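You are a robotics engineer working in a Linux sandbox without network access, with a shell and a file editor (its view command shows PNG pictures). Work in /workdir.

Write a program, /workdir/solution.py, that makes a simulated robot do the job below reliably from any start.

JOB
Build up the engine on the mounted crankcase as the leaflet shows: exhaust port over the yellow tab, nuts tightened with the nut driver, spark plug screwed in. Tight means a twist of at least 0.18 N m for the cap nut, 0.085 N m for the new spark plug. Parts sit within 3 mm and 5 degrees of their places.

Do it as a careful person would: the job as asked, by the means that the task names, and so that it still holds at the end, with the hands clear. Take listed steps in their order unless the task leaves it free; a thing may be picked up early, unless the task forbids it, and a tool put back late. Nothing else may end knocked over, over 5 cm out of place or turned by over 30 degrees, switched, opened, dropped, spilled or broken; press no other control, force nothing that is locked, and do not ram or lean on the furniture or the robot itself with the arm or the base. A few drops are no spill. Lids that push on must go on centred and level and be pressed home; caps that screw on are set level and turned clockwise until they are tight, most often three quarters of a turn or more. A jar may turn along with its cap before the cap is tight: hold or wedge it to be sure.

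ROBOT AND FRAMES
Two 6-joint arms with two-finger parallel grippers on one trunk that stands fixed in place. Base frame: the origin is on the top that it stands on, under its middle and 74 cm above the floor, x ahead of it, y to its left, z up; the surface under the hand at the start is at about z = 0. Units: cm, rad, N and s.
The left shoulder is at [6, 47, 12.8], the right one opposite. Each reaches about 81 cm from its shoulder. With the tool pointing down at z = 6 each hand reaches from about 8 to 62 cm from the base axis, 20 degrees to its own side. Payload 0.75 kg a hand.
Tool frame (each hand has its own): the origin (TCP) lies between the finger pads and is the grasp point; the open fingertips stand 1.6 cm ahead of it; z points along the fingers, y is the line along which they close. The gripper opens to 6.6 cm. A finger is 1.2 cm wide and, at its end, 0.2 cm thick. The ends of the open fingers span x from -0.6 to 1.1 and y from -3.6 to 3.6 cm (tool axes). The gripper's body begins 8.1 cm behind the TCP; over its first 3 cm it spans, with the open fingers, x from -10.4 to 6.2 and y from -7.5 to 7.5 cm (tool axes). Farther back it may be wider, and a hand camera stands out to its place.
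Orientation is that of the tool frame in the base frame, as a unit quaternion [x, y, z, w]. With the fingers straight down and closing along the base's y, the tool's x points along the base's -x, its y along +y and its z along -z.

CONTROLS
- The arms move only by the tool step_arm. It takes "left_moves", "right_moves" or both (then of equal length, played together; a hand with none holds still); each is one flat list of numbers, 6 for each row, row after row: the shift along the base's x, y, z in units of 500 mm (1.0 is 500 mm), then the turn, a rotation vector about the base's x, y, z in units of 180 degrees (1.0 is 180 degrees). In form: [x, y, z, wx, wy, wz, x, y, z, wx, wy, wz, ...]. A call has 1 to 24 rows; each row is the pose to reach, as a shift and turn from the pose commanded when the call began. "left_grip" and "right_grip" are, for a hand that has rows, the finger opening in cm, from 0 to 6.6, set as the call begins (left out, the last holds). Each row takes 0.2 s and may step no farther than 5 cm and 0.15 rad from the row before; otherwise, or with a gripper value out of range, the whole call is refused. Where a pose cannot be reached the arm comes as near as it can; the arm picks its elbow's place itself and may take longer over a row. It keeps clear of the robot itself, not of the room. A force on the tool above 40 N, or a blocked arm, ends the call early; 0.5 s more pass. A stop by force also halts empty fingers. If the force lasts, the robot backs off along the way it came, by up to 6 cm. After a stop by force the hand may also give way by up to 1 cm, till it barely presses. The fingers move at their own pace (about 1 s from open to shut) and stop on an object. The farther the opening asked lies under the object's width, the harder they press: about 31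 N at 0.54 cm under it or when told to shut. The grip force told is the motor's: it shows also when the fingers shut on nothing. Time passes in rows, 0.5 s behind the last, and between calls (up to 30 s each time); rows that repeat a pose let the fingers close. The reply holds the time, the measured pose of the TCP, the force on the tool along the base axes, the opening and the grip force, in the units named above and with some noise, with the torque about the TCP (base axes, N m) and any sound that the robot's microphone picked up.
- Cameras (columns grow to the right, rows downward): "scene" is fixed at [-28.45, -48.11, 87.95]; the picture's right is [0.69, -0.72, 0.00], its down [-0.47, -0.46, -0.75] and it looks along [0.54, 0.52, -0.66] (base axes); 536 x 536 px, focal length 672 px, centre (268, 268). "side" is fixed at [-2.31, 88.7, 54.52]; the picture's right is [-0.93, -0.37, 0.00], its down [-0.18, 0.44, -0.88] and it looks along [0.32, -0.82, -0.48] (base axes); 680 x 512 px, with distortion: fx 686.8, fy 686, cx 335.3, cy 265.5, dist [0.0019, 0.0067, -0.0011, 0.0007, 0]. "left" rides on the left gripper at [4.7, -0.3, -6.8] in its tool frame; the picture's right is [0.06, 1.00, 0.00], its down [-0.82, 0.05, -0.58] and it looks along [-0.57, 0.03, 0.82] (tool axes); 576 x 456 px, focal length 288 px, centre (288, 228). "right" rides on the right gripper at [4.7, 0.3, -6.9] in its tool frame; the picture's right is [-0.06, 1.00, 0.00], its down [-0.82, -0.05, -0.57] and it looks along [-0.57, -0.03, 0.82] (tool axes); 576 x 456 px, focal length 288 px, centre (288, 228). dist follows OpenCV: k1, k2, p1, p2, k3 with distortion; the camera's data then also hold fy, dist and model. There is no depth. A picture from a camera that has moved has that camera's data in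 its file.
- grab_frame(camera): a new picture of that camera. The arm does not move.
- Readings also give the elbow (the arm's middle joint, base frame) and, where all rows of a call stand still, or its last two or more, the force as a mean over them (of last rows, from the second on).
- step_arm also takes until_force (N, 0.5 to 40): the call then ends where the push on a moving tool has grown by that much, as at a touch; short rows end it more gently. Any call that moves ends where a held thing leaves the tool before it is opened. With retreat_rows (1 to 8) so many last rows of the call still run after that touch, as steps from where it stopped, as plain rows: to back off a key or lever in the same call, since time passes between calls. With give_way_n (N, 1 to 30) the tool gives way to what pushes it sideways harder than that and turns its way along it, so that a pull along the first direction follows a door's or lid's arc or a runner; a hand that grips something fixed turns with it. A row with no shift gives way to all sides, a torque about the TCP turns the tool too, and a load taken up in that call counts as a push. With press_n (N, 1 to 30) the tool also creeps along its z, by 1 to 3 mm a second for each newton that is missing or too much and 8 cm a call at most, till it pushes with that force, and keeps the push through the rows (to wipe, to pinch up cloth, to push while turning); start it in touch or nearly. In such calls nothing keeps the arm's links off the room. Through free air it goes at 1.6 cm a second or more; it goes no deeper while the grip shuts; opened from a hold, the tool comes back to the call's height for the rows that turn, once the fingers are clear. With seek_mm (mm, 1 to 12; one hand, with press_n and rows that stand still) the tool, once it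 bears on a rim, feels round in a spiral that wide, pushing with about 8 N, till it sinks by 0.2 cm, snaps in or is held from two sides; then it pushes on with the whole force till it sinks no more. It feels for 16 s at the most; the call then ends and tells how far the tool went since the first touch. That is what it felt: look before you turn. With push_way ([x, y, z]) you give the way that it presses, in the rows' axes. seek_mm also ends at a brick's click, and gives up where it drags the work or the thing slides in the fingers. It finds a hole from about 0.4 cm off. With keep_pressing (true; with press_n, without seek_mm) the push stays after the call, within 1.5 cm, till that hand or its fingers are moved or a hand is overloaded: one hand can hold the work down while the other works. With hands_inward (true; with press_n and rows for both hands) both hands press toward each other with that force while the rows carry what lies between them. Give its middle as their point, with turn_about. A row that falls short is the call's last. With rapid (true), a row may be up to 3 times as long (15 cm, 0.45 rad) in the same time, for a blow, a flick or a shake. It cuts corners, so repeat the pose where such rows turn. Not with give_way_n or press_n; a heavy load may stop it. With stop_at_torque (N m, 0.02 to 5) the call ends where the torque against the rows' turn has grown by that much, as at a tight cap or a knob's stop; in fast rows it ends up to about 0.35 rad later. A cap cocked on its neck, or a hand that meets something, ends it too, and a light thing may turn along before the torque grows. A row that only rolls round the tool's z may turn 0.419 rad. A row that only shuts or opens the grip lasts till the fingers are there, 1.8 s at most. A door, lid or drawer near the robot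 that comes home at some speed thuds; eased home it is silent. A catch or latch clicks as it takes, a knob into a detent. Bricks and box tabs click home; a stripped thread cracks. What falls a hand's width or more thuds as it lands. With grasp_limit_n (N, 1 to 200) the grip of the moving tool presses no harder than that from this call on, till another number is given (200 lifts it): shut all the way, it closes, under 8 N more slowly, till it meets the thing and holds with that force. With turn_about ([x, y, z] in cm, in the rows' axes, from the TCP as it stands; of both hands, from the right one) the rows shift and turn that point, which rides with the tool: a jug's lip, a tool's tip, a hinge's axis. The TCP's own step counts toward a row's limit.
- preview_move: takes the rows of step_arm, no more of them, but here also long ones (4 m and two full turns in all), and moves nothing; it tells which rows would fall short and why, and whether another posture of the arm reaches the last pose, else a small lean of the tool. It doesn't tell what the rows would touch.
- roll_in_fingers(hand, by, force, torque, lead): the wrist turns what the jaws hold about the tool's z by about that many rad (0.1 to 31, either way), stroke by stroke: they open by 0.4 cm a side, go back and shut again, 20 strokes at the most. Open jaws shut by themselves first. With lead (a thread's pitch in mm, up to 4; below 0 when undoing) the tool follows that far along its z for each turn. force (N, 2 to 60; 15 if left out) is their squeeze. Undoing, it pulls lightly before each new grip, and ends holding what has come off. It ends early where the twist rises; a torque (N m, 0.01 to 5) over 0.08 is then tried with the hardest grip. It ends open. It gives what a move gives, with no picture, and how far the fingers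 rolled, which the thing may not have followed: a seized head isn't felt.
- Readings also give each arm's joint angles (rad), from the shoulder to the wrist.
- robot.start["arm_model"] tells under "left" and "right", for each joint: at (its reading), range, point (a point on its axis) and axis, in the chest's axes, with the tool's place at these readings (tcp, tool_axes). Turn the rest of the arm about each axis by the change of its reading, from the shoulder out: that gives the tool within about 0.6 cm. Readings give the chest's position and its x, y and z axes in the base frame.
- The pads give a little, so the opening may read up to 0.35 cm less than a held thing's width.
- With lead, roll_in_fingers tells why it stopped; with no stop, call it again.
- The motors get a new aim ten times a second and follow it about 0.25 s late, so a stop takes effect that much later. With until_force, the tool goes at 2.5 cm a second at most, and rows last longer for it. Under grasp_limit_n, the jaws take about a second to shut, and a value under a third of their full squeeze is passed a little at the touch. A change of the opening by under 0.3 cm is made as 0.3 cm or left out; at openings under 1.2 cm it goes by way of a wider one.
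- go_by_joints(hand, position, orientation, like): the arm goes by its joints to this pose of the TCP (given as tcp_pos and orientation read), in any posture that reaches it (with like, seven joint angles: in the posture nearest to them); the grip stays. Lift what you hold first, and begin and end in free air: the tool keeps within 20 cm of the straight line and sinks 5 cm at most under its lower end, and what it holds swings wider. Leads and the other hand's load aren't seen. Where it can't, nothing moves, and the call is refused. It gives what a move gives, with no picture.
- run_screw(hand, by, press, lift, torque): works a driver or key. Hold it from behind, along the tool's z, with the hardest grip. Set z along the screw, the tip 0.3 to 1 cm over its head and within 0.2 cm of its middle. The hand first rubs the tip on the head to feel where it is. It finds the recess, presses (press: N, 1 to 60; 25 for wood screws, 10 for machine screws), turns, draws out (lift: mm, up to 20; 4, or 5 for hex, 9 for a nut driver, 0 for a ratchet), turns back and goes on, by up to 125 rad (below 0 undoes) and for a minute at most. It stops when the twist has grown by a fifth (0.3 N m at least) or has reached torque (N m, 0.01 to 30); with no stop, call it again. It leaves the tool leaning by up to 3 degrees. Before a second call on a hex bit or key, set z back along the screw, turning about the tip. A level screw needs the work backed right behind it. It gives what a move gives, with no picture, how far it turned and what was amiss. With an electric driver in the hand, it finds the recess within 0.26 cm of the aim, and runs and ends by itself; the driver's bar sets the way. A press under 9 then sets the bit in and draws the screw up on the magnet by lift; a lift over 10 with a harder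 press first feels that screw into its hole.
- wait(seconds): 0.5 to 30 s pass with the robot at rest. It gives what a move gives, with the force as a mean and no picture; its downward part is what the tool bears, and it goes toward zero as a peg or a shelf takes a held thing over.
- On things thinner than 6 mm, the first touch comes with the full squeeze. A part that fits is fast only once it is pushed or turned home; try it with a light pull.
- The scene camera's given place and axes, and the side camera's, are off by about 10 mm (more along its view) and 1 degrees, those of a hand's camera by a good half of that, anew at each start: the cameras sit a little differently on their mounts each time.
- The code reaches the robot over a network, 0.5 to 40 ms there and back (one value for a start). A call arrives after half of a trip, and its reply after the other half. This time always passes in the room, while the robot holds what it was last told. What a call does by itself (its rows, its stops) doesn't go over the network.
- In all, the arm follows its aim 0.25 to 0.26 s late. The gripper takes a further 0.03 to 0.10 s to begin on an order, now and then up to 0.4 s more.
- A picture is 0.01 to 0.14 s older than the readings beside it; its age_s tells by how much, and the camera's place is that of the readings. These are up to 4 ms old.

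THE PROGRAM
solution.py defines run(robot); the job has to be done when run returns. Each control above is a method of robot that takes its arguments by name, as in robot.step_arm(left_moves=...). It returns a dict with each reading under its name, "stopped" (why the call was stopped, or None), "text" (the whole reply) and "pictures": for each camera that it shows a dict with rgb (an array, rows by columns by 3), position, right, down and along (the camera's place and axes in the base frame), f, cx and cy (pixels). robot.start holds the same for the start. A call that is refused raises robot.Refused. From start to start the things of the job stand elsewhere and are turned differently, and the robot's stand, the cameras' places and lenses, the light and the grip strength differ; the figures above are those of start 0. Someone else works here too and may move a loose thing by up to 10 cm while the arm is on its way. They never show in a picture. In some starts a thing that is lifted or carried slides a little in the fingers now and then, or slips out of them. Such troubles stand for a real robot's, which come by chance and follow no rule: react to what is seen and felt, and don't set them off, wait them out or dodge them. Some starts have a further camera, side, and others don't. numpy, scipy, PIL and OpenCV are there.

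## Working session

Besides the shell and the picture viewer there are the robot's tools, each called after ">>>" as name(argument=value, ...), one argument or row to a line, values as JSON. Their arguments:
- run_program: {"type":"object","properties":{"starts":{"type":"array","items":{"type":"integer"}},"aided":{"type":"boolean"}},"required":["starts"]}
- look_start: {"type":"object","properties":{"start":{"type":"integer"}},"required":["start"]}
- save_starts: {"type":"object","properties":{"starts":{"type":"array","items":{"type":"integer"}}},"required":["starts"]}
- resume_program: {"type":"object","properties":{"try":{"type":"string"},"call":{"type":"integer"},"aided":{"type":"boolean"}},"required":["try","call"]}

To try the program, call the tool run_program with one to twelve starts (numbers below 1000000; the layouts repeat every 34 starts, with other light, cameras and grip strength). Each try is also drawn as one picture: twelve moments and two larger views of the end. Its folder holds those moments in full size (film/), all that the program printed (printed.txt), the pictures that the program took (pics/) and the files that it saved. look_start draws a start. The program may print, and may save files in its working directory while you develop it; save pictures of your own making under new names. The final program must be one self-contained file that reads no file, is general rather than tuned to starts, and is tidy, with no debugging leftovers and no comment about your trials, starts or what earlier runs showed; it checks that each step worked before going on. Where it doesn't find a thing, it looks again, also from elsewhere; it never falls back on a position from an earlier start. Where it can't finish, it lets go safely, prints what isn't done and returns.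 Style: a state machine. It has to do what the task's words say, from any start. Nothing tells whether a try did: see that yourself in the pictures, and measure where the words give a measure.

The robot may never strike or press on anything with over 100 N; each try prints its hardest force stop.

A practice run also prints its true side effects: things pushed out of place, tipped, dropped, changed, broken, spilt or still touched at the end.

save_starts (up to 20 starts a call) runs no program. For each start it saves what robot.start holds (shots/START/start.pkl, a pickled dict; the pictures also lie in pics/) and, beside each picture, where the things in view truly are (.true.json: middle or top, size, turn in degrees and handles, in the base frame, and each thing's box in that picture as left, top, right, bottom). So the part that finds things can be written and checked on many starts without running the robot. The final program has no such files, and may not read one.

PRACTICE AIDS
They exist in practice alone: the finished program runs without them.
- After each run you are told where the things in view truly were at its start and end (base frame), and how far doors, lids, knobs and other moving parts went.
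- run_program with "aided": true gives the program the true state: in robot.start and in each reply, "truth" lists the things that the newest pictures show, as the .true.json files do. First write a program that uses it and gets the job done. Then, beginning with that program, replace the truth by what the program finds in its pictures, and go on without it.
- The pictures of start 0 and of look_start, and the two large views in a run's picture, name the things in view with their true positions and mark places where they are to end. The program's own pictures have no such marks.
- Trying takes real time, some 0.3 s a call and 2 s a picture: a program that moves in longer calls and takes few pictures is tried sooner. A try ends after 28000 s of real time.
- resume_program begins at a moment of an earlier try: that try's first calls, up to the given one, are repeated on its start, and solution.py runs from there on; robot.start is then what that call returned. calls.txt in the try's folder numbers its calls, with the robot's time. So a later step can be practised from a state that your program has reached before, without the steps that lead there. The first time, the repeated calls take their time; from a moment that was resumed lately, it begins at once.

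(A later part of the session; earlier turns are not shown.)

>>> run_program(
  starts=[0,22,1],
  aided=true,
)

```text
start 0: the program ran to its end; ended at 427 s after 341 calls; force stops 12, the hardest at 47 N; side effects: gasket rest tipped; picture: runs/010_start0/film.png
truly, at the start (base frame, cm): green base gasket middle [41.8, 45.0, 1.6], turned -106.0 degrees; finned cylinder barrel middle [21.7, 29.5, 2.7], turned -172.0 degrees; copper head gasket middle [39.2, 35.7, 1.6], turned -106.0 degrees; cylinder head middle [37.0, 19.9, 1.3], turned -3.0 degrees; cap nut middle [19.9, 15.5, 0.7], turned -175.0 degrees; cap nut middle [43.9, 2.9, 0.7], turned 83.0 degrees; cap nut middle [46.0, -18.4, 0.7], turned -121.0 degrees; cap nut middle [35.0, -23.4, 2.3], turned 154.0 degrees; new spark plug middle [19.3, 3.8, 1.0], turned -14.0 degrees; teal nut driver middle [48.4, -32.5, 8.5], turned -63.0 degrees; gasket rest middle [40.5, 40.3, 0.8], turned -106.0 degrees; nut driver stand middle [48.4, -32.5, 2.0], turned -63.0 degrees; peg board middle [33.9, -19.7, 1.0], turned -86.0 degrees
truly, at the end (base frame, cm): green base gasket middle [32.0, 7.1, 9.9], turned 0.0 degrees; finned cylinder barrel middle [31.5, 7.0, 12.7], turned -91.0 degrees; copper head gasket middle [35.9, 39.4, 0.1], turned 17.0 degrees; cylinder head middle [32.1, 7.4, 18.9], turned 0.0 degrees; cap nut middle [19.9, 15.5, 0.7], turned -175.0 degrees; cap nut middle [43.9, 2.9, 0.7], turned 83.0 degrees; cap nut middle [46.0, -18.4, 0.7], turned -121.0 degrees; cap nut middle [35.0, -23.4, 2.3], turned 154.0 degrees; new spark plug middle [19.3, 3.8, 1.0], turned -14.0 degrees; gasket rest middle [26.2, 9.5, 8.5], turned -7.0 degrees; teal nut driver middle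 [48.4, -32.5, 8.5], turned -63.0 degrees; engine leaflet middle [61.9, -3.1, 13.3], turned -97.0 degrees; peg board middle [33.9, -19.7, 1.0], turned -86.0 degrees; nut driver stand middle [48.4, -32.5, 2.0], turned -63.0 degrees

start 22: the program crashed; ended at 182 s after 97 calls; force stops 0; side effects: none; picture: runs/010_start22/film.png
truly, at the start (base frame, cm): green base gasket middle [34.6, 23.0, 1.6], turned -82.0 degrees; finned cylinder barrel middle [11.6, 0.2, 2.7], turned 84.0 degrees; copper head gasket middle [36.0, 13.5, 1.6], turned -82.0 degrees; cylinder head middle [12.8, 11.3, 1.3], turned 47.0 degrees; cap nut middle [12.8, -13.6, 0.7], turned 76.0 degrees; cap nut middle [32.9, -35.7, 0.7], turned -23.0 degrees; cap nut middle [15.4, -7.4, 0.7], turned 7.0 degrees; cap nut middle [39.6, -4.5, 0.7], turned 136.0 degrees; new spark plug middle [14.9, -18.8, 1.0], turned 115.0 degrees; gasket rest middle [35.3, 18.2, 0.8], turned -82.0 degrees; peg board middle [26.0, -30.0, 1.0], turned -90.0 degrees; engine leaflet middle [53.7, 5.7, 13.3], turned -87.0 degrees; teal nut driver middle [35.7, -48.3, 8.5], turned -119.0 degrees; nut driver stand middle [35.7, -48.3, 2.0], turned -119.0 degrees
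truly, at the end (base frame, cm): green base gasket middle [22.0, -3.0, 9.9], turned -90.0 degrees; finned cylinder barrel middle [11.6, 0.2, 2.7], turned 84.0 degrees; copper head gasket middle [36.0, 13.5, 1.6], turned -82.0 degrees; cylinder head middle [12.8, 11.3, 1.3], turned 47.0 degrees; cap nut middle [12.8, -13.6, 0.7], turned 76.0 degrees; cap nut middle [32.9, -35.7, 0.7], turned -23.0 degrees; cap nut middle [15.4, -7.4, 0.7], turned 7.0 degrees; cap nut middle [39.6, -4.5, 0.7], turned 136.0 degrees; new spark plug middle [14.9, -18.8, 1.0], turned 115.0 degrees; teal nut driver middle [35.7, -48.3, 8.5], turned -119.0 degrees; nut driver stand middle [35.7, -48.3, 2.0], turned -119.0 degrees; peg board middle [26.0, -30.0, 1.0], turned -90.0 degrees; gasket rest middle [35.3, 18.2, 0.8], turned -82.0 degrees
Traceback (most recent call last):
  File "/workdir/dev/x1.py", line 33, in run
    arm,grasp,seat=job.take_part(part); snapshot(job,rob,f'took{k}')
                   ~~~~~~~~~~~~~^^^^^^
  File "/workdir/runs/010_start22/eng_used.py", line 947, in take_part
    view = self.look_at(arm, part.pose((0, 0, part.boxes[0][1][2])), (part.pose @ grasp.inv()).yaw + np.pi)
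  File "/workdir/runs/010_start22/eng_used.py", line 896, in look_at
    self.travel(arm, tool, OPEN)
    ~~~~~~~~~~~^^^^^^^^^^^^^^^^^
  File "/workdir/runs/010_start22/eng_used.py", line 856, in travel
    stops = route(arm, self.room(*(held or ())[:1]), goal, max(arm.width, grip or 0), load)
  File "/workdir/runs/010_start22/eng_used.py", line 817, in route
    raise Trouble("the %s arm has no clear way" % arm.side)
eng.Trouble: the right arm has no clear way

start 1: the program ran to its end; ended at 443 s after 355 calls; force stops 3, the hardest at 40 N; side effects: none; picture: runs/010_start1/film.png
truly, at the start (base frame, cm): green base gasket middle [49.6, 36.3, 1.6], turned -76.0 degrees; finned cylinder barrel middle [18.2, 3.0, 2.7], turned 144.0 degrees; copper head gasket middle [52.0, 27.0, 1.6], turned -76.0 degrees; cylinder head middle [35.0, 47.0, 1.3], turned 32.0 degrees; cap nut middle [35.8, -25.4, 0.7], turned -119.0 degrees; cap nut middle [30.7, -38.2, 0.7], turned 52.0 degrees; cap nut middle [27.1, 9.8, 0.7], turned -55.0 degrees; cap nut middle [45.9, -12.8, 0.7], turned -136.0 degrees; new spark plug middle [36.9, -9.6, 1.0], turned 118.0 degrees; peg board middle [28.5, -28.5, 1.0], turned -64.0 degrees; gasket rest middle [50.8, 31.6, 0.8], turned -76.0 degrees; engine leaflet middle [61.4, -2.1, 13.3], turned -98.0 degrees; teal nut driver middle [27.0, -45.5, 8.5], turned -107.0 degrees
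truly, at the end (base frame, cm): green base gasket middle [32.0, 2.1, 9.9], turned 0.0 degrees; finned cylinder barrel middle [31.4, 2.1, 12.7], turned -90.0 degrees; copper head gasket middle [32.8, 1.8, 17.0], turned 0.0 degrees; cylinder head middle [32.7, 2.5, 19.4], turned -2.0 degrees; cap nut middle [35.8, -25.4, 0.7], turned -119.0 degrees; cap nut middle [30.7, -38.2, 0.7], turned 52.0 degrees; cap nut middle [27.1, 9.8, 0.7], turned -55.0 degrees; cap nut middle [45.9, -12.8, 0.7], turned -136.0 degrees; new spark plug middle [36.9, -9.6, 1.0], turned 118.0 degrees; teal nut driver middle [27.0, -45.5, 8.5], turned -107.0 degrees; nut driver stand middle [27.0, -45.5, 2.0], turned -107.0 degrees; engine leaflet middle [61.4, -2.1, 13.3], turned -98.0 degrees; peg board middle [28.5, -28.5, 1.0], turned -64.0 degrees; gasket rest middle [50.8, 31.6, 0.8], turned -76.0 degrees
```

```bash
cd /workdir; ls; wc -l src/* dev/*.py; cat runs/010_start0/log.txt | head -150
```

```text
__pycache__
build.py
dev
mont.py
pics
runs
shots
solution.py
src
start0
view
    99 src/a_geometry.py
   195 src/b_arm.py
   100 src/c_view.py
   148 src/d_calibrate.py
   102 src/e_outline.py
    80 src/f_things.py
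    94 src/h_plan.py
   175 src/k_job.py
    53 dev/ba.py
    45 dev/ba2.py
   993 dev/eng.py
    57 dev/fitarm.py
    42 dev/harness.py
    60 dev/kin.py
    44 dev/off.py
    94 dev/pba.py
    19 dev/rect.py
    13 dev/t1.py
    11 dev/t10.py
    31 dev/t11.py
    18 dev/t12.py
     6 dev/t13.py
    12 dev/t14.py
    18 dev/t15.py
    13 dev/t16.py
    16 dev/t17.py
    25 dev/t18.py
    10 dev/t19.py
    16 dev/t2.py
    13 dev/t20.py
    17 dev/t21.py
    28 dev/t22.py
    27 dev/t23.py
    19 dev/t24.py
    14 dev/t25.py
     8 dev/t3.py
    17 dev/t4.py
    10 dev/t5.py
    48 dev/t6.py
     7 dev/t7.py
    12 dev/t8.py
     5 dev/t9.py
    34 dev/x1.py
  2848 total
[46 66s] miss 0.178
[46 66s] [32.22  6.85 -0.  ] 0.793
[46 66s] SNAP survey call 46 real 130
[77 126s] crank left 5 [32.26  6.93 -0.02] [ 0.23 -0.11 -0.2 ] 0.752 0.207
[77 126s] crank right 5 [32.26  6.92 -0.01] [ 0.34 -0.14  0.09] 0.683 0.207
[77 126s] SNAP crank call 77 real 255
[77 126s] plans base gasket 53
[79 151s] seen base gasket left [42.04 44.75  1.3 ] -105.942 0.974
[82 154s] settled 0.067
[83 155s] settled 0.113
[84 157s] width 5.82 10.2
[86 158s] in hand [0.01 0.02 0.05] [-0.66  0.23 -0.42] 0.771 5.82
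[86 158s] SNAP took0 call 86 real 300
[90 167s] in hand [ 0.03 -0.01 -0.02] [ 0.15  0.6  -0.01] 0.755 5.82
[101 177s] settled 0.135
[102 179s] entered -0.69 [-0.04 -0.03] [-0.15 -0.11 -0.21] [ 0.6 -2.4  4. ] None
[103 180s] down 5.5 5.399 [ 0.01 -0.04] [-0.1  -0.07 -0.23] [ 1.3 -1.7  4.5] None
[104 181s] down 3.9 3.828 [-0.05  0.07] [-0.12 -0.15 -0.28] [ 1.7 -2.3  4.1] None
[105 182s] down 2.3 2.267 [0.04 0.05] [-0.1  -0.05 -0.32] [ 0.6 -1.5  3.3] None
[106 183s] down 0.7 0.703 [-0.01 -0.03] [-0.11 -0.08 -0.03] [ 0.  -3.3  4. ] None
[109 187s] SNAP set0 call 109 real 370
[109 187s] plans barrel 16
[113 192s] seen barrel left [22.02 28.88 -0.13] -82.288 0.978
[115 194s] settled 0.061
[120 199s]   > step_arm {} | stopped in row 2 (left hand): the force on the tool passed its limit at 41 N (the readings are from after the stop); the commanded pose is now the measured one | stops so far: 1, the hardest at 41 N stopped in row 2 (left hand): the force on the tool passed its limit at 41 N (the readings are from after the stop); the commanded pose is now the measured one
[126 204s]   > step_arm {} | stopped in row 2 (left hand): the force on the tool passed its limit at 40 N (the readings are from after the stop); the commanded pose is now the measured one | stops so far: 2, the hardest at 41 N stopped in row 2 (left hand): the force on the tool passed its limit at 40 N (the readings are from after the stop); the commanded pose is now the measured one
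[126 204s] settled 0.03
[127 206s] width 5.95 31.0
[129 208s] in hand [-0.01 -0.01  0.06] [-0.31 -0.   -0.11] 0.866 5.95
[129 208s] SNAP took1 call 129 real 415
[133 213s] in hand [-0.    0.07 -0.03] [ 0.29  0.1  -0.03] 0.854 5.95
[139 218s] settled 0.023
[140 220s] entered -0.015 [-0.39  0.06] [0.03 0.61 0.16] [ 3.9 -5.  15.8] None
[142 221s] in hand [-0.01 -0.01  0.01] [-0.02  0.14  0.01] 0.845 5.95
[153 231s] settled 0.251
[154 232s] entered 0.017 [-0.36 -0.  ] [ 0.04  0.81 -0.07] [ 6.5 -7.1 11.3] None
[156 233s] in hand [-0.   -0.01  0.  ] [-0.1   0.    0.02] 0.832 5.95
[161 238s] settled 0.019
[162 239s] entered 0.081 [-0.22  0.08] [ 0.2   0.63 -0.12] [ 2.9 -2.7  3.2] None
[164 240s] in hand [ 0. -0.  0.] [ 0.01 -0.03 -0.02] 0.834 5.95
[174 249s] settled 0.026
[175 251s] entered -0.127 [-0.13  0.12] [0.16 0.17 0.03] [ 0.6 -2.1  1.4] None
[177 252s] in hand [-0.   -0.01  0.  ] [-0.1   0.02  0.03] 0.817 5.95
[178 253s] down 5.175 7.673 [-0.38  0.35] [ 2.59  2.25 -0.26] [  8.2 -12.3  24.2] None
[179 256s]   > step_arm {} | stopped in row 8 (left hand): the force on the tool passed its limit at 40 N (the readings are from after the stop); the commanded pose is now the measured one | stops so far: 3, the hardest at 41 N stopped in row 8 (left hand): the force on the tool passed its limit at 40 N (the readings are from after the stop); the commanded pose is now the measured one
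[179 256s] down 3.45 7.72 [-0.34  0.46] [ 3.83  2.66 -0.03] [ 5.7 -7.2  8.7] stopped in row 8 (left hand): the force on the tool passed its limit at 40 N (the readings are from after the stop); the commanded pose is now the measured one
[180 258s]   > step_arm {} | stopped in row 9 (left hand): the force on the tool passed its limit at 40 N (the readings are from after the stop); the commanded pose is now the measured one | stops so far: 4, the hardest at 41 N stopped in row 9 (left hand): the force on the tool passed its limit at 40 N (the readings are from after the stop); the commanded pose is now the measured one
[180 258s] down 1.725 7.785 [-0.33  0.58] [ 6.01  3.4  -0.2 ] [ 0.8 -0.6  3.1] stopped in row 9 (left hand): the force on the tool passed its limit at 40 N (the readings are from after the stop); the commanded pose is now the measured one
[181 260s]   > step_arm {} | stopped in row 9 (left hand): the force on the tool passed its limit at 40 N (the readings are from after the stop); the commanded pose is now the measured one | stops so far: 5, the hardest at 41 N stopped in row 9 (left hand): the force on the tool passed its limit at 40 N (the readings are from after the stop); the commanded pose is now the measured one
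[181 260s] down 0.0 7.852 [-0.32  0.69] [ 7.75  4.4  -0.13] [-0.3  0.7  1.7] stopped in row 9 (left hand): the force on the tool passed its limit at 40 N (the readings are from after the stop); the commanded pose is now the measured one
[184 263s] SNAP set1 call 184 real 577
[184 263s] plans head gasket 58
[187 270s] seen head gasket left [39.41 35.53  1.34] -105.721 0.905
[195 278s] settled 0.107
[197 280s] settled 0.026
[198 286s] width 4.26 11.8
[200 287s] in hand [ 0.05 -0.14 -0.19] [ 1.12 -1.69  0.82] 0.261 4.26
[200 287s] SNAP took2 call 200 real 630
[203 292s] in hand [0.02 0.04 0.07] [ 1.16  1.44 -0.16] 0.226 4.24
[210 299s]   > step_arm {} | stopped in row 2 (left hand): the force on the tool passed its limit at 42 N (the readings are from after the stop); the commanded pose is now the measured one | stops so far: 6, the hardest at 42 N stopped in row 2 (left hand): the force on the tool passed its limit at 42 N (the readings are from after the stop); the commanded pose is now the measured one
[214 302s] settled 0.132
[215 305s] entered 1.262 [ 0.07 -0.13] [2.05 0.75 0.12] [ 3.8 -9.4 22.6] None
[217 305s] in hand [-0.04 -0.07  0.2 ] [ 1.23 -0.05  0.54] 0.248 4.4
[222 310s]   > step_arm {} | stopped in row 2 (left hand): the force on the tool passed its limit at 40 N (the readings are from after the stop); the commanded pose is now the measured one | stops so far: 7, the hardest at 42 N stopped in row 2 (left hand): the force on the tool passed its limit at 40 N (the readings are from after the stop); the commanded pose is now the measured one
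[227 315s]   > step_arm {} | stopped in row 2 (left hand): the force on the tool passed its limit at 46 N (the readings are from after the stop); the commanded pose is now the measured one | stops so far: 8, the hardest at 46 N stopped in row 2 (left hand): the force on the tool passed its limit at 46 N (the readings are from after the stop); the commanded pose is now the measured one
[228 316s] settled 0.127
[229 318s] entered 1.508 [-0.01 -0.18] [ 2.2   1.41 -0.25] [ 4.1 -3.9 21.6] None
[231 319s] in hand [-0.07  0.08 -0.04] [1.17 3.83 1.46] 0.233 4.31
[236 324s]   > step_arm {} | stopped in row 2 (left hand): the force on the tool passed its limit at 47 N (the readings are from after the stop); the commanded pose is now the measured one | stops so far: 9, the hardest at 47 N stopped in row 2 (left hand): the force on the tool passed its limit at 47 N (the readings are from after the stop); the commanded pose is now the measured one
[241 328s]   > step_arm {} | stopped in row 2 (left hand): the force on the tool passed its limit at 42 N (the readings are from after the stop); the commanded pose is now the measured one | stops so far: 10, the hardest at 47 N stopped in row 2 (left hand): the force on the tool passed its limit at 42 N (the readings are from after the stop); the commanded pose is now the measured one
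[242 329s] settled 0.044
[243 332s] entered 1.537 [ 0.03 -0.09] [ 2.41  1.85 -0.18] [ 3.3 -7.1 23.2] None
[245 332s] in hand [ 0.04 -0.1  -0.17] [3.17 3.26 2.37] 0.253 4.33
[251 338s]   > step_arm {} | stopped in row 2 (left hand): the force on the tool passed its limit at 41 N (the readings are from after the stop); the commanded pose is now the measured one | stops so far: 11, the hardest at 47 N stopped in row 2 (left hand): the force on the tool passed its limit at 41 N (the readings are from after the stop); the commanded pose is now the measured one
[256 343s]   > step_arm {} | stopped in row 2 (left hand): the force on the tool passed its limit at 47 N (the readings are from after the stop); the commanded pose is now the measured one | stops so far: 12, the hardest at 47 N stopped in row 2 (left hand): the force on the tool passed its limit at 47 N (the readings are from after the stop); the commanded pose is now the measured one
[256 343s] settled 0.022
[257 345s] entered 1.514 [-0.02 -0.08] [ 2.5   1.62 -0.15] [ 1.3 -3.4 21.4] None
[259 346s] in hand [ 0.02 -0.02 -0.16] [2.96 3.16 0.2 ] 0.256 4.33
[260 347s] down 1.1 3.654 [ 0.18 -0.28] [ 2.49  1.23 -0.38] [ 0.2 -1.5 18.4] None
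[261 349s] down 0.7 3.688 [ 0.19 -0.17] [3.15 2.06 0.32] [-4.9  4.7 26.4] None
[264 352s] SNAP set2 call 264 real 814
[264 352s] plans head 36
[267 356s] seen head left [37.2  19.79 -0.17] -2.867 0.943
[279 368s] settled 0.072
[281 370s] settled 0.119
[282 372s] width 5.94 30.8
[284 373s] in hand [-0.09 -0.02  0.07] [-0.81  0.17  0.06] 0.649 5.94
[284 373s] SNAP took3 call 284 real 856
[288 378s] in hand [ 0.01  0.   -0.  ] [-0.19 -0.26  0.11] 0.61 5.94
[291 380s] settled 0.037
[292 382s] entered -0.084 [-0.22 -0.38] [-1.18  0.72 -0.54] [ 4.4 -2.7 13.5] None
[294 383s] in hand [-0.01 -0.04  0.04] [-2.6   0.32 -0.2 ] 0.63 5.94
[305 393s] settled 0.546
[306 395s] entered -0.077 [-0.23 -0.4 ] [-1.32  0.62 -0.37] [ 6.9 -7.7  9.8] None
[308 396s] in hand [-0.   -0.04  0.03] [-2.84  0.15 -0.41] 0.604 5.94
[319 406s] settled 0.586
[320 407s] entered -0.052 [-0.43 -0.44] [-0.93  0.92 -0.79] [ 3.2 -4.1 11. ] None
[322 408s] in hand [-0.02 -0.01 -0.02] [-1.64  0.18  0.22] 0.553 5.94
[333 418s] settled 0.298
[334 419s] entered -0.083 [-0.14 -0.38] [-1.31  0.49 -0.13] [ 6.4 -8.4 11. ] None
[336 420s] in hand [ 0.01 -0.03  0.02] [-2.14 -0.17 -0.21] 0.543 5.94
[337 422s] down 0.65 1.87 [-0.08 -0.49] [-0.67  0.67 -0.02] [ 1.4 -0.3 16.5] None
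[338 423s] down 0.0 1.825 [-0.09 -0.47] [-0.19  0.97 -0.41] [ 1.9 -0.9 22. ] None
[341 427s] SNAP set3 call 341 real 993
```

```bash
cd /workdir; cat src/a_geometry.py src/b_arm.py
```

```text
"""Builds up the blower engine: gaskets, barrel, head, cap nuts and spark plug.

Lengths are in cm and angles in rad. The arms' readings are off by some degrees, so the program first
calibrates both arms from hand-camera pictures; all planning is then done in that calibrated frame.
"""
import itertools

import cv2
import numpy as np
from scipy import ndimage
from scipy.spatial.transform import Rotation

# ----------------------------------------------------------------------------- geometry

X, Y, Z = np.eye(3)
DEG = np.pi / 180


def vec(*values):
    return np.array(values, float)


def norm(v):
    return np.linalg.norm(v, axis=-1)


def unit(v):
    return v / (norm(v)[..., None] + 1e-12)


def turn(w):
    """Rotation matrix of a rotation vector."""
    return cv2.Rodrigues(np.array(w, float))[0]


def turn_of(R):
    """Rotation vector of a rotation matrix."""
    return Rotation.from_matrix(R).as_rotvec()


def wrap(angle, period=2 * np.pi):
    return (angle + period / 2) % period - period / 2


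def skew(v):
    return np.cross(np.eye(3), v[..., None, :])


class Pose:
    """A rigid transform: position p and axes R (as columns)."""

    def __init__(self, p=(0, 0, 0), R=np.eye(3)):
        self.p, self.R = np.array(p, float), np.array(R, float)

    def __matmul__(self, other):
        return Pose(self(other.p), self.R @ other.R)

    def __call__(self, points):
        return np.asarray(points, float) @ self.R.T + self.p

    def local(self, points):
        return (np.asarray(points, float) - self.p) @ self.R

    def inv(self):
        return Pose(-self.p @ self.R, self.R.T)

    def moved(self, shift, rotation=(0, 0, 0)):
        """Shifted and turned about its own origin, along the parent's axes."""
        return Pose(self.p + shift, turn(rotation) @ self.R)

    def raised(self, height):
        return self.moved(height * Z)

    def to(self, other):
        """The shift and turn that lead to the other pose."""
        return np.r_[other.p - self.p, turn_of(other.R @ self.R.T)]

    @property
    def yaw(self):
        return np.arctan2(self.R[1, 0], self.R[0, 0])

    @property
    def tilt(self):
        return np.arccos(np.clip(self.R[2, 2], -1, 1))


def upright(p, yaw=0.0):
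    return Pose(p, turn(yaw * Z))


def pointing_down(yaw, pitch=0.0, lean=0.0):
    """Tool axes with the fingers down; the camera is on the side opposite to yaw."""
    return turn(yaw * Z) @ turn(pitch * Y) @ turn(lean * X) @ np.diag([-1.0, 1.0, -1.0])


def jacobian(function, x, step=1e-3):
    """How the pose function(x) shifts and turns with each element of x."""
    here = function(x)
    return np.array([here.to(function(x + step * e)) for e in np.eye(len(x))]).T / step


# ----------------------------------------------------------------------------- arms

UPPER_ARM, ELBOW_BEND, FOREARM, HAND = np.hypot(30, 6), np.arctan2(6, 30), 30.0, 19.97
JOINT_LOW = vec(-2.95, -1.75, 0.42, -2.95, 0.25, -2.92)
JOINT_HIGH = vec(2.95, 1.17, 3.0, 2.95, 2.13, 2.92)
FRICTION_LAG = np.array([[-0.2, -1.15, -0.6, -0.12, -0.25, -0.25], [0.2, -0.05, 0.15, 0.12, 0.25, 0.25]]) * DEG
OPEN = 6.6


class Trouble(Exception):
    """A step did not work out."""


class Arm:
    """One arm: its calibrated kinematics and its moves.

    q are joint angles as they are read. The calibration holds the joints' offsets (0:6), the shift and turn of
    the hand camera on its mount (6:12), and the shift and tilt of the arm's base (12:17).
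    """

    def __init__(self, robot, side):
        self.robot, self.side = robot, side
        self.sign = -1 if side == "left" else 1
        self.shoulder = vec(6, -47 * self.sign, 12.8)
        self.calibration = np.zeros(17)
        self.bias = np.zeros(3)
        self.friction = FRICTION_LAG.copy()
        self.take_readings(robot.start)
        self.aim = self.read
        self.mount = self.read.inv() @ camera_pose(robot.start["pictures"][side])

    # kinematics

    def links(self, q):
        """Elbow, wrist and tool pose of the ideal arm."""
        waist, slope = turn(self.sign * q[0] * Z), q[1] + q[2]
        elbow = self.shoulder + UPPER_ARM * waist @ vec(np.sin(q[1] + ELBOW_BEND), 0, np.cos(q[1] + ELBOW_BEND))
        fore = waist @ turn(slope * Y)
        wrist = elbow + FOREARM * fore[:, 2]
        R = fore @ turn(self.sign * q[3] * Z) @ turn(q[4] * Y) @ turn(self.sign * q[5] * Z)
        return elbow, wrist, Pose(wrist + HAND * R[:, 2], R)

    def ideal_pose(self, q):
        return self.links(q)[2]

    def ideal_joints(self, pose):
        wrist = pose.p - HAND * pose.R[:, 2] - self.shoulder
        waist = np.arctan2(wrist[1], wrist[0])
        cosine = np.clip((wrist @ wrist - UPPER_ARM ** 2 - FOREARM ** 2) / (2 * UPPER_ARM * FOREARM), -1, 1)
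        bend = np.arccos(cosine)
        slope = np.arctan2(norm(wrist[:2]), wrist[2]) - np.arctan2(FOREARM * np.sin(bend), UPPER_ARM + FOREARM * cosine)
        M = (turn(waist * Z) @ turn((slope + bend) * Y)).T @ pose.R
        return vec(self.sign * waist, slope - ELBOW_BEND, bend + ELBOW_BEND, self.sign * np.arctan2(M[1, 2], M[0, 2]),
                   np.arccos(np.clip(M[2, 2], -1, 1)), self.sign * np.arctan2(M[2, 1], -M[2, 0]))

    def base_error(self, calibration):
        R = turn(np.r_[calibration[15:17], 0])
        return Pose(self.shoulder + calibration[12:15] - R @ self.shoulder, R)

    def tool_at(self, q, calibration=None):
        c = self.calibration if calibration is None else calibration
        return self.base_error(c) @ self.ideal_pose(q + c[:6])

    def camera_on_tool(self, calibration=None):
        c = self.calibration if calibration is None else calibration
        return self.mount.moved(c[6:9], c[9:12])

    def camera_at(self, q, calibration=None):
        return self.tool_at(q, calibration) @ self.camera_on_tool(calibration)

    def joints_for(self, tool):
        return self.ideal_joints(self.base_error(self.calibration).inv() @ tool) - self.calibration[:6]

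    def reaches(self, tool, margin=0.0):
        q = self.joints_for(tool)
        return bool(np.all(q > JOINT_LOW + margin) and np.all(q < JOINT_HIGH - margin))

    @property
    def tool(self):
        return self.tool_at(self.q)

    # readings

    def take_readings(self, reply):
        """The joint readings give the better orientation, the pose reading the better position."""
        angles = np.array(reply[self.side + "_joint angles"], float)[[0, 1, 3, 4, 5, 6]]
        self.read = Pose(reply[self.side + "_tcp_pos"] + self.bias, self.ideal_pose(angles).R)
        self.q = self.ideal_joints(self.read)
        self.width = reply[self.side + "_width"]
        self.force = np.array(reply[self.side + "_wrist_force"], float)
        self.reply = reply

    def learn_bias(self, views):
        """Parts the camera's given place on the tool from a constant offset in the pose readings."""
        rates = np.concatenate([np.c_[view.read.R, np.eye(3)] for view in views])
        found = np.linalg.lstsq(rates, np.concatenate([view.given.p - view.read.p for view in views]), rcond=None)[0]
        self.mount = Pose(found[:3], Rotation.from_matrix([view.read.R.T @ view.given.R for view in views]).mean().as_matrix())
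        self.aim, self.bias = self.aim.moved(found[3:] - self.bias), found[3:]
        self.take_readings(self.reply)

    def call(self, control, **arguments):
        """Calls a control that leaves the arm's aim where the arm ends."""
        self.take_readings(getattr(self.robot, control)(**arguments))
        return self.reply

    def look(self):
        return View(self, self.robot.grab_frame(camera=self.side)["pictures"][self.side])

    # moves

    def play(self, aims, grip=None, **options):
        """Plays ideal tool poses as rows. Returns why the arm was stopped, or None."""
        for first in range(0, len(aims), 20):
            chunk = aims[first:first + 20]
            rows = np.array([self.aim.to(aim) for aim in chunk]) / vec(50, 50, 50, np.pi, np.pi, np.pi)
            arguments = {self.side + "_moves": rows.ravel().tolist(), **options}
            if grip is not None and first == 0:
                arguments[self.side + "_grip"] = float(np.clip(grip, 0, OPEN))
            stopped = self.call("step_arm", **arguments)["stopped"]
            self.aim = self.read if stopped else chunk[-1]
            if stopped:
                return stopped
        return None

    def follow(self, path, grip=None, insist=False, rest=0, **options):
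        """Runs through joint angles, each joint aimed ahead by the lag that its friction causes."""
        lag = self.ideal_joints(self.aim) - self.q
        low, high = (np.minimum(self.friction[0], lag), np.maximum(self.friction[1], lag)) if insist else self.friction
        aims, last = [self.aim], self.q
        for q in path:
            lag, last = np.clip(lag + 10 * (q - last), low, high), q
            aims += steps_between(aims[-1], self.ideal_pose(q + lag), 4.9, 0.147)
        return self.play(aims[1:] + aims[-1:] * rest, grip, **options)

    def swing(self, tool, grip=None, pace=1.0):
        """Goes to a pose by the joints, through free air."""
        start, goal = self.q, self.joints_for(tool)
        fine = np.linspace(start, goal, 61)
        poses = [self.ideal_pose(q) for q in fine]
        effort = np.r_[0, np.cumsum([max(norm(d[:3]) / 4.2, norm(d[3:]) / 0.135) + 1e-6
                                     for d in (a.to(b) for a, b in zip(poses, poses[1:]))])] / pace
        count = int(np.ceil(effort[-1]))
        marks = np.r_[np.linspace(0, 1, count + 1)[1:-1], 1 - 0.35 / count, 1] * effort[-1]
        path = [start + (goal - start) * s for s in np.interp(marks, effort, np.linspace(0, 1, 61))]
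        if self.follow(path, grip, rest=1):
            raise Trouble("the %s arm was stopped on its way" % self.side)
        lag = self.ideal_joints(self.aim) - self.q
        for j in np.flatnonzero((abs(goal - start) > 3 * DEG) & (abs(lag) < 2 * DEG)):
            way = int(goal[j] > start[j])
            self.friction[way, j] += (0.3 if j < 3 else 0.1) * (lag[j] - self.friction[way, j])

    def glide(self, tool, step=1.5, grip=None, **options):
        """Goes to a pose in a straight line. Returns why the arm was stopped, or None."""
        path = [self.joints_for(pose) for pose in steps_between(self.tool, tool, step, 0.12)]
        return self.follow(path, grip, **options)

    def settle(self, tool, ahead=0.0, within=0.05, height=0.15, tilt=0.9 * DEG, tries=10):
        """Nudges the joints till the point so far ahead of the TCP is in place. Returns the miss sideways."""
        tip = Pose(ahead * Z)
        scale = vec(within, within, height, tilt, tilt, 0.6 * DEG)
        for attempt in range(tries + 1):
            miss = (self.tool @ tip).to(tool @ tip)
            size = max(norm(miss[:2]) / within, abs(miss[2]) / height, norm(miss[3:5]) / tilt, abs(miss[5]) / scale[5])
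            if size < 1 + 0.06 * attempt or attempt == tries:
                return norm(miss[:2])
            J = jacobian(lambda q: self.tool_at(q) @ tip, self.q) / scale[:, None]
            best = None
            for big in itertools.product((False, True), repeat=3):
                used = np.r_[big, True, True, True]
                change = np.zeros(6)
                change[used] = np.linalg.lstsq(J[:, used], miss / scale, rcond=None)[0]
                cost = norm(J @ change - miss / scale) ** 2 + 0.3 * sum(big)
                if best is None or cost < best[0]:
                    best = cost, change
            self.follow([self.q + np.where(abs(best[1]) > 0.04 * DEG, best[1], 0)], insist=True, rest=1)

    def anchor(self):
        """Makes the arm's aim known again after a control that moved it by itself. Only in free air."""
        quaternion = Rotation.from_matrix(self.read.R).as_quat()
        aim = self.read
        self.call("go_by_joints", hand=self.side, position=(aim.p - self.bias).tolist(), orientation=quaternion.tolist())
        self.aim = aim

    def set_grip(self, width, force=None):
        options = {} if force is None else {"grasp_limit_n": force}
        self.play([self.aim] * (1 if force is None else 5), width, **options)


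def steps_between(start, goal, shift, angle):
    """Poses on the straight way to the goal, no farther apart than given."""
    way = start.to(goal)
    count = max(1, int(np.ceil(max(norm(way[:3]) / shift, norm(way[3:]) / angle))))
    return [start.moved(way[:3] * k / count, way[3:] * k / count) for k in range(1, count + 1)]
```

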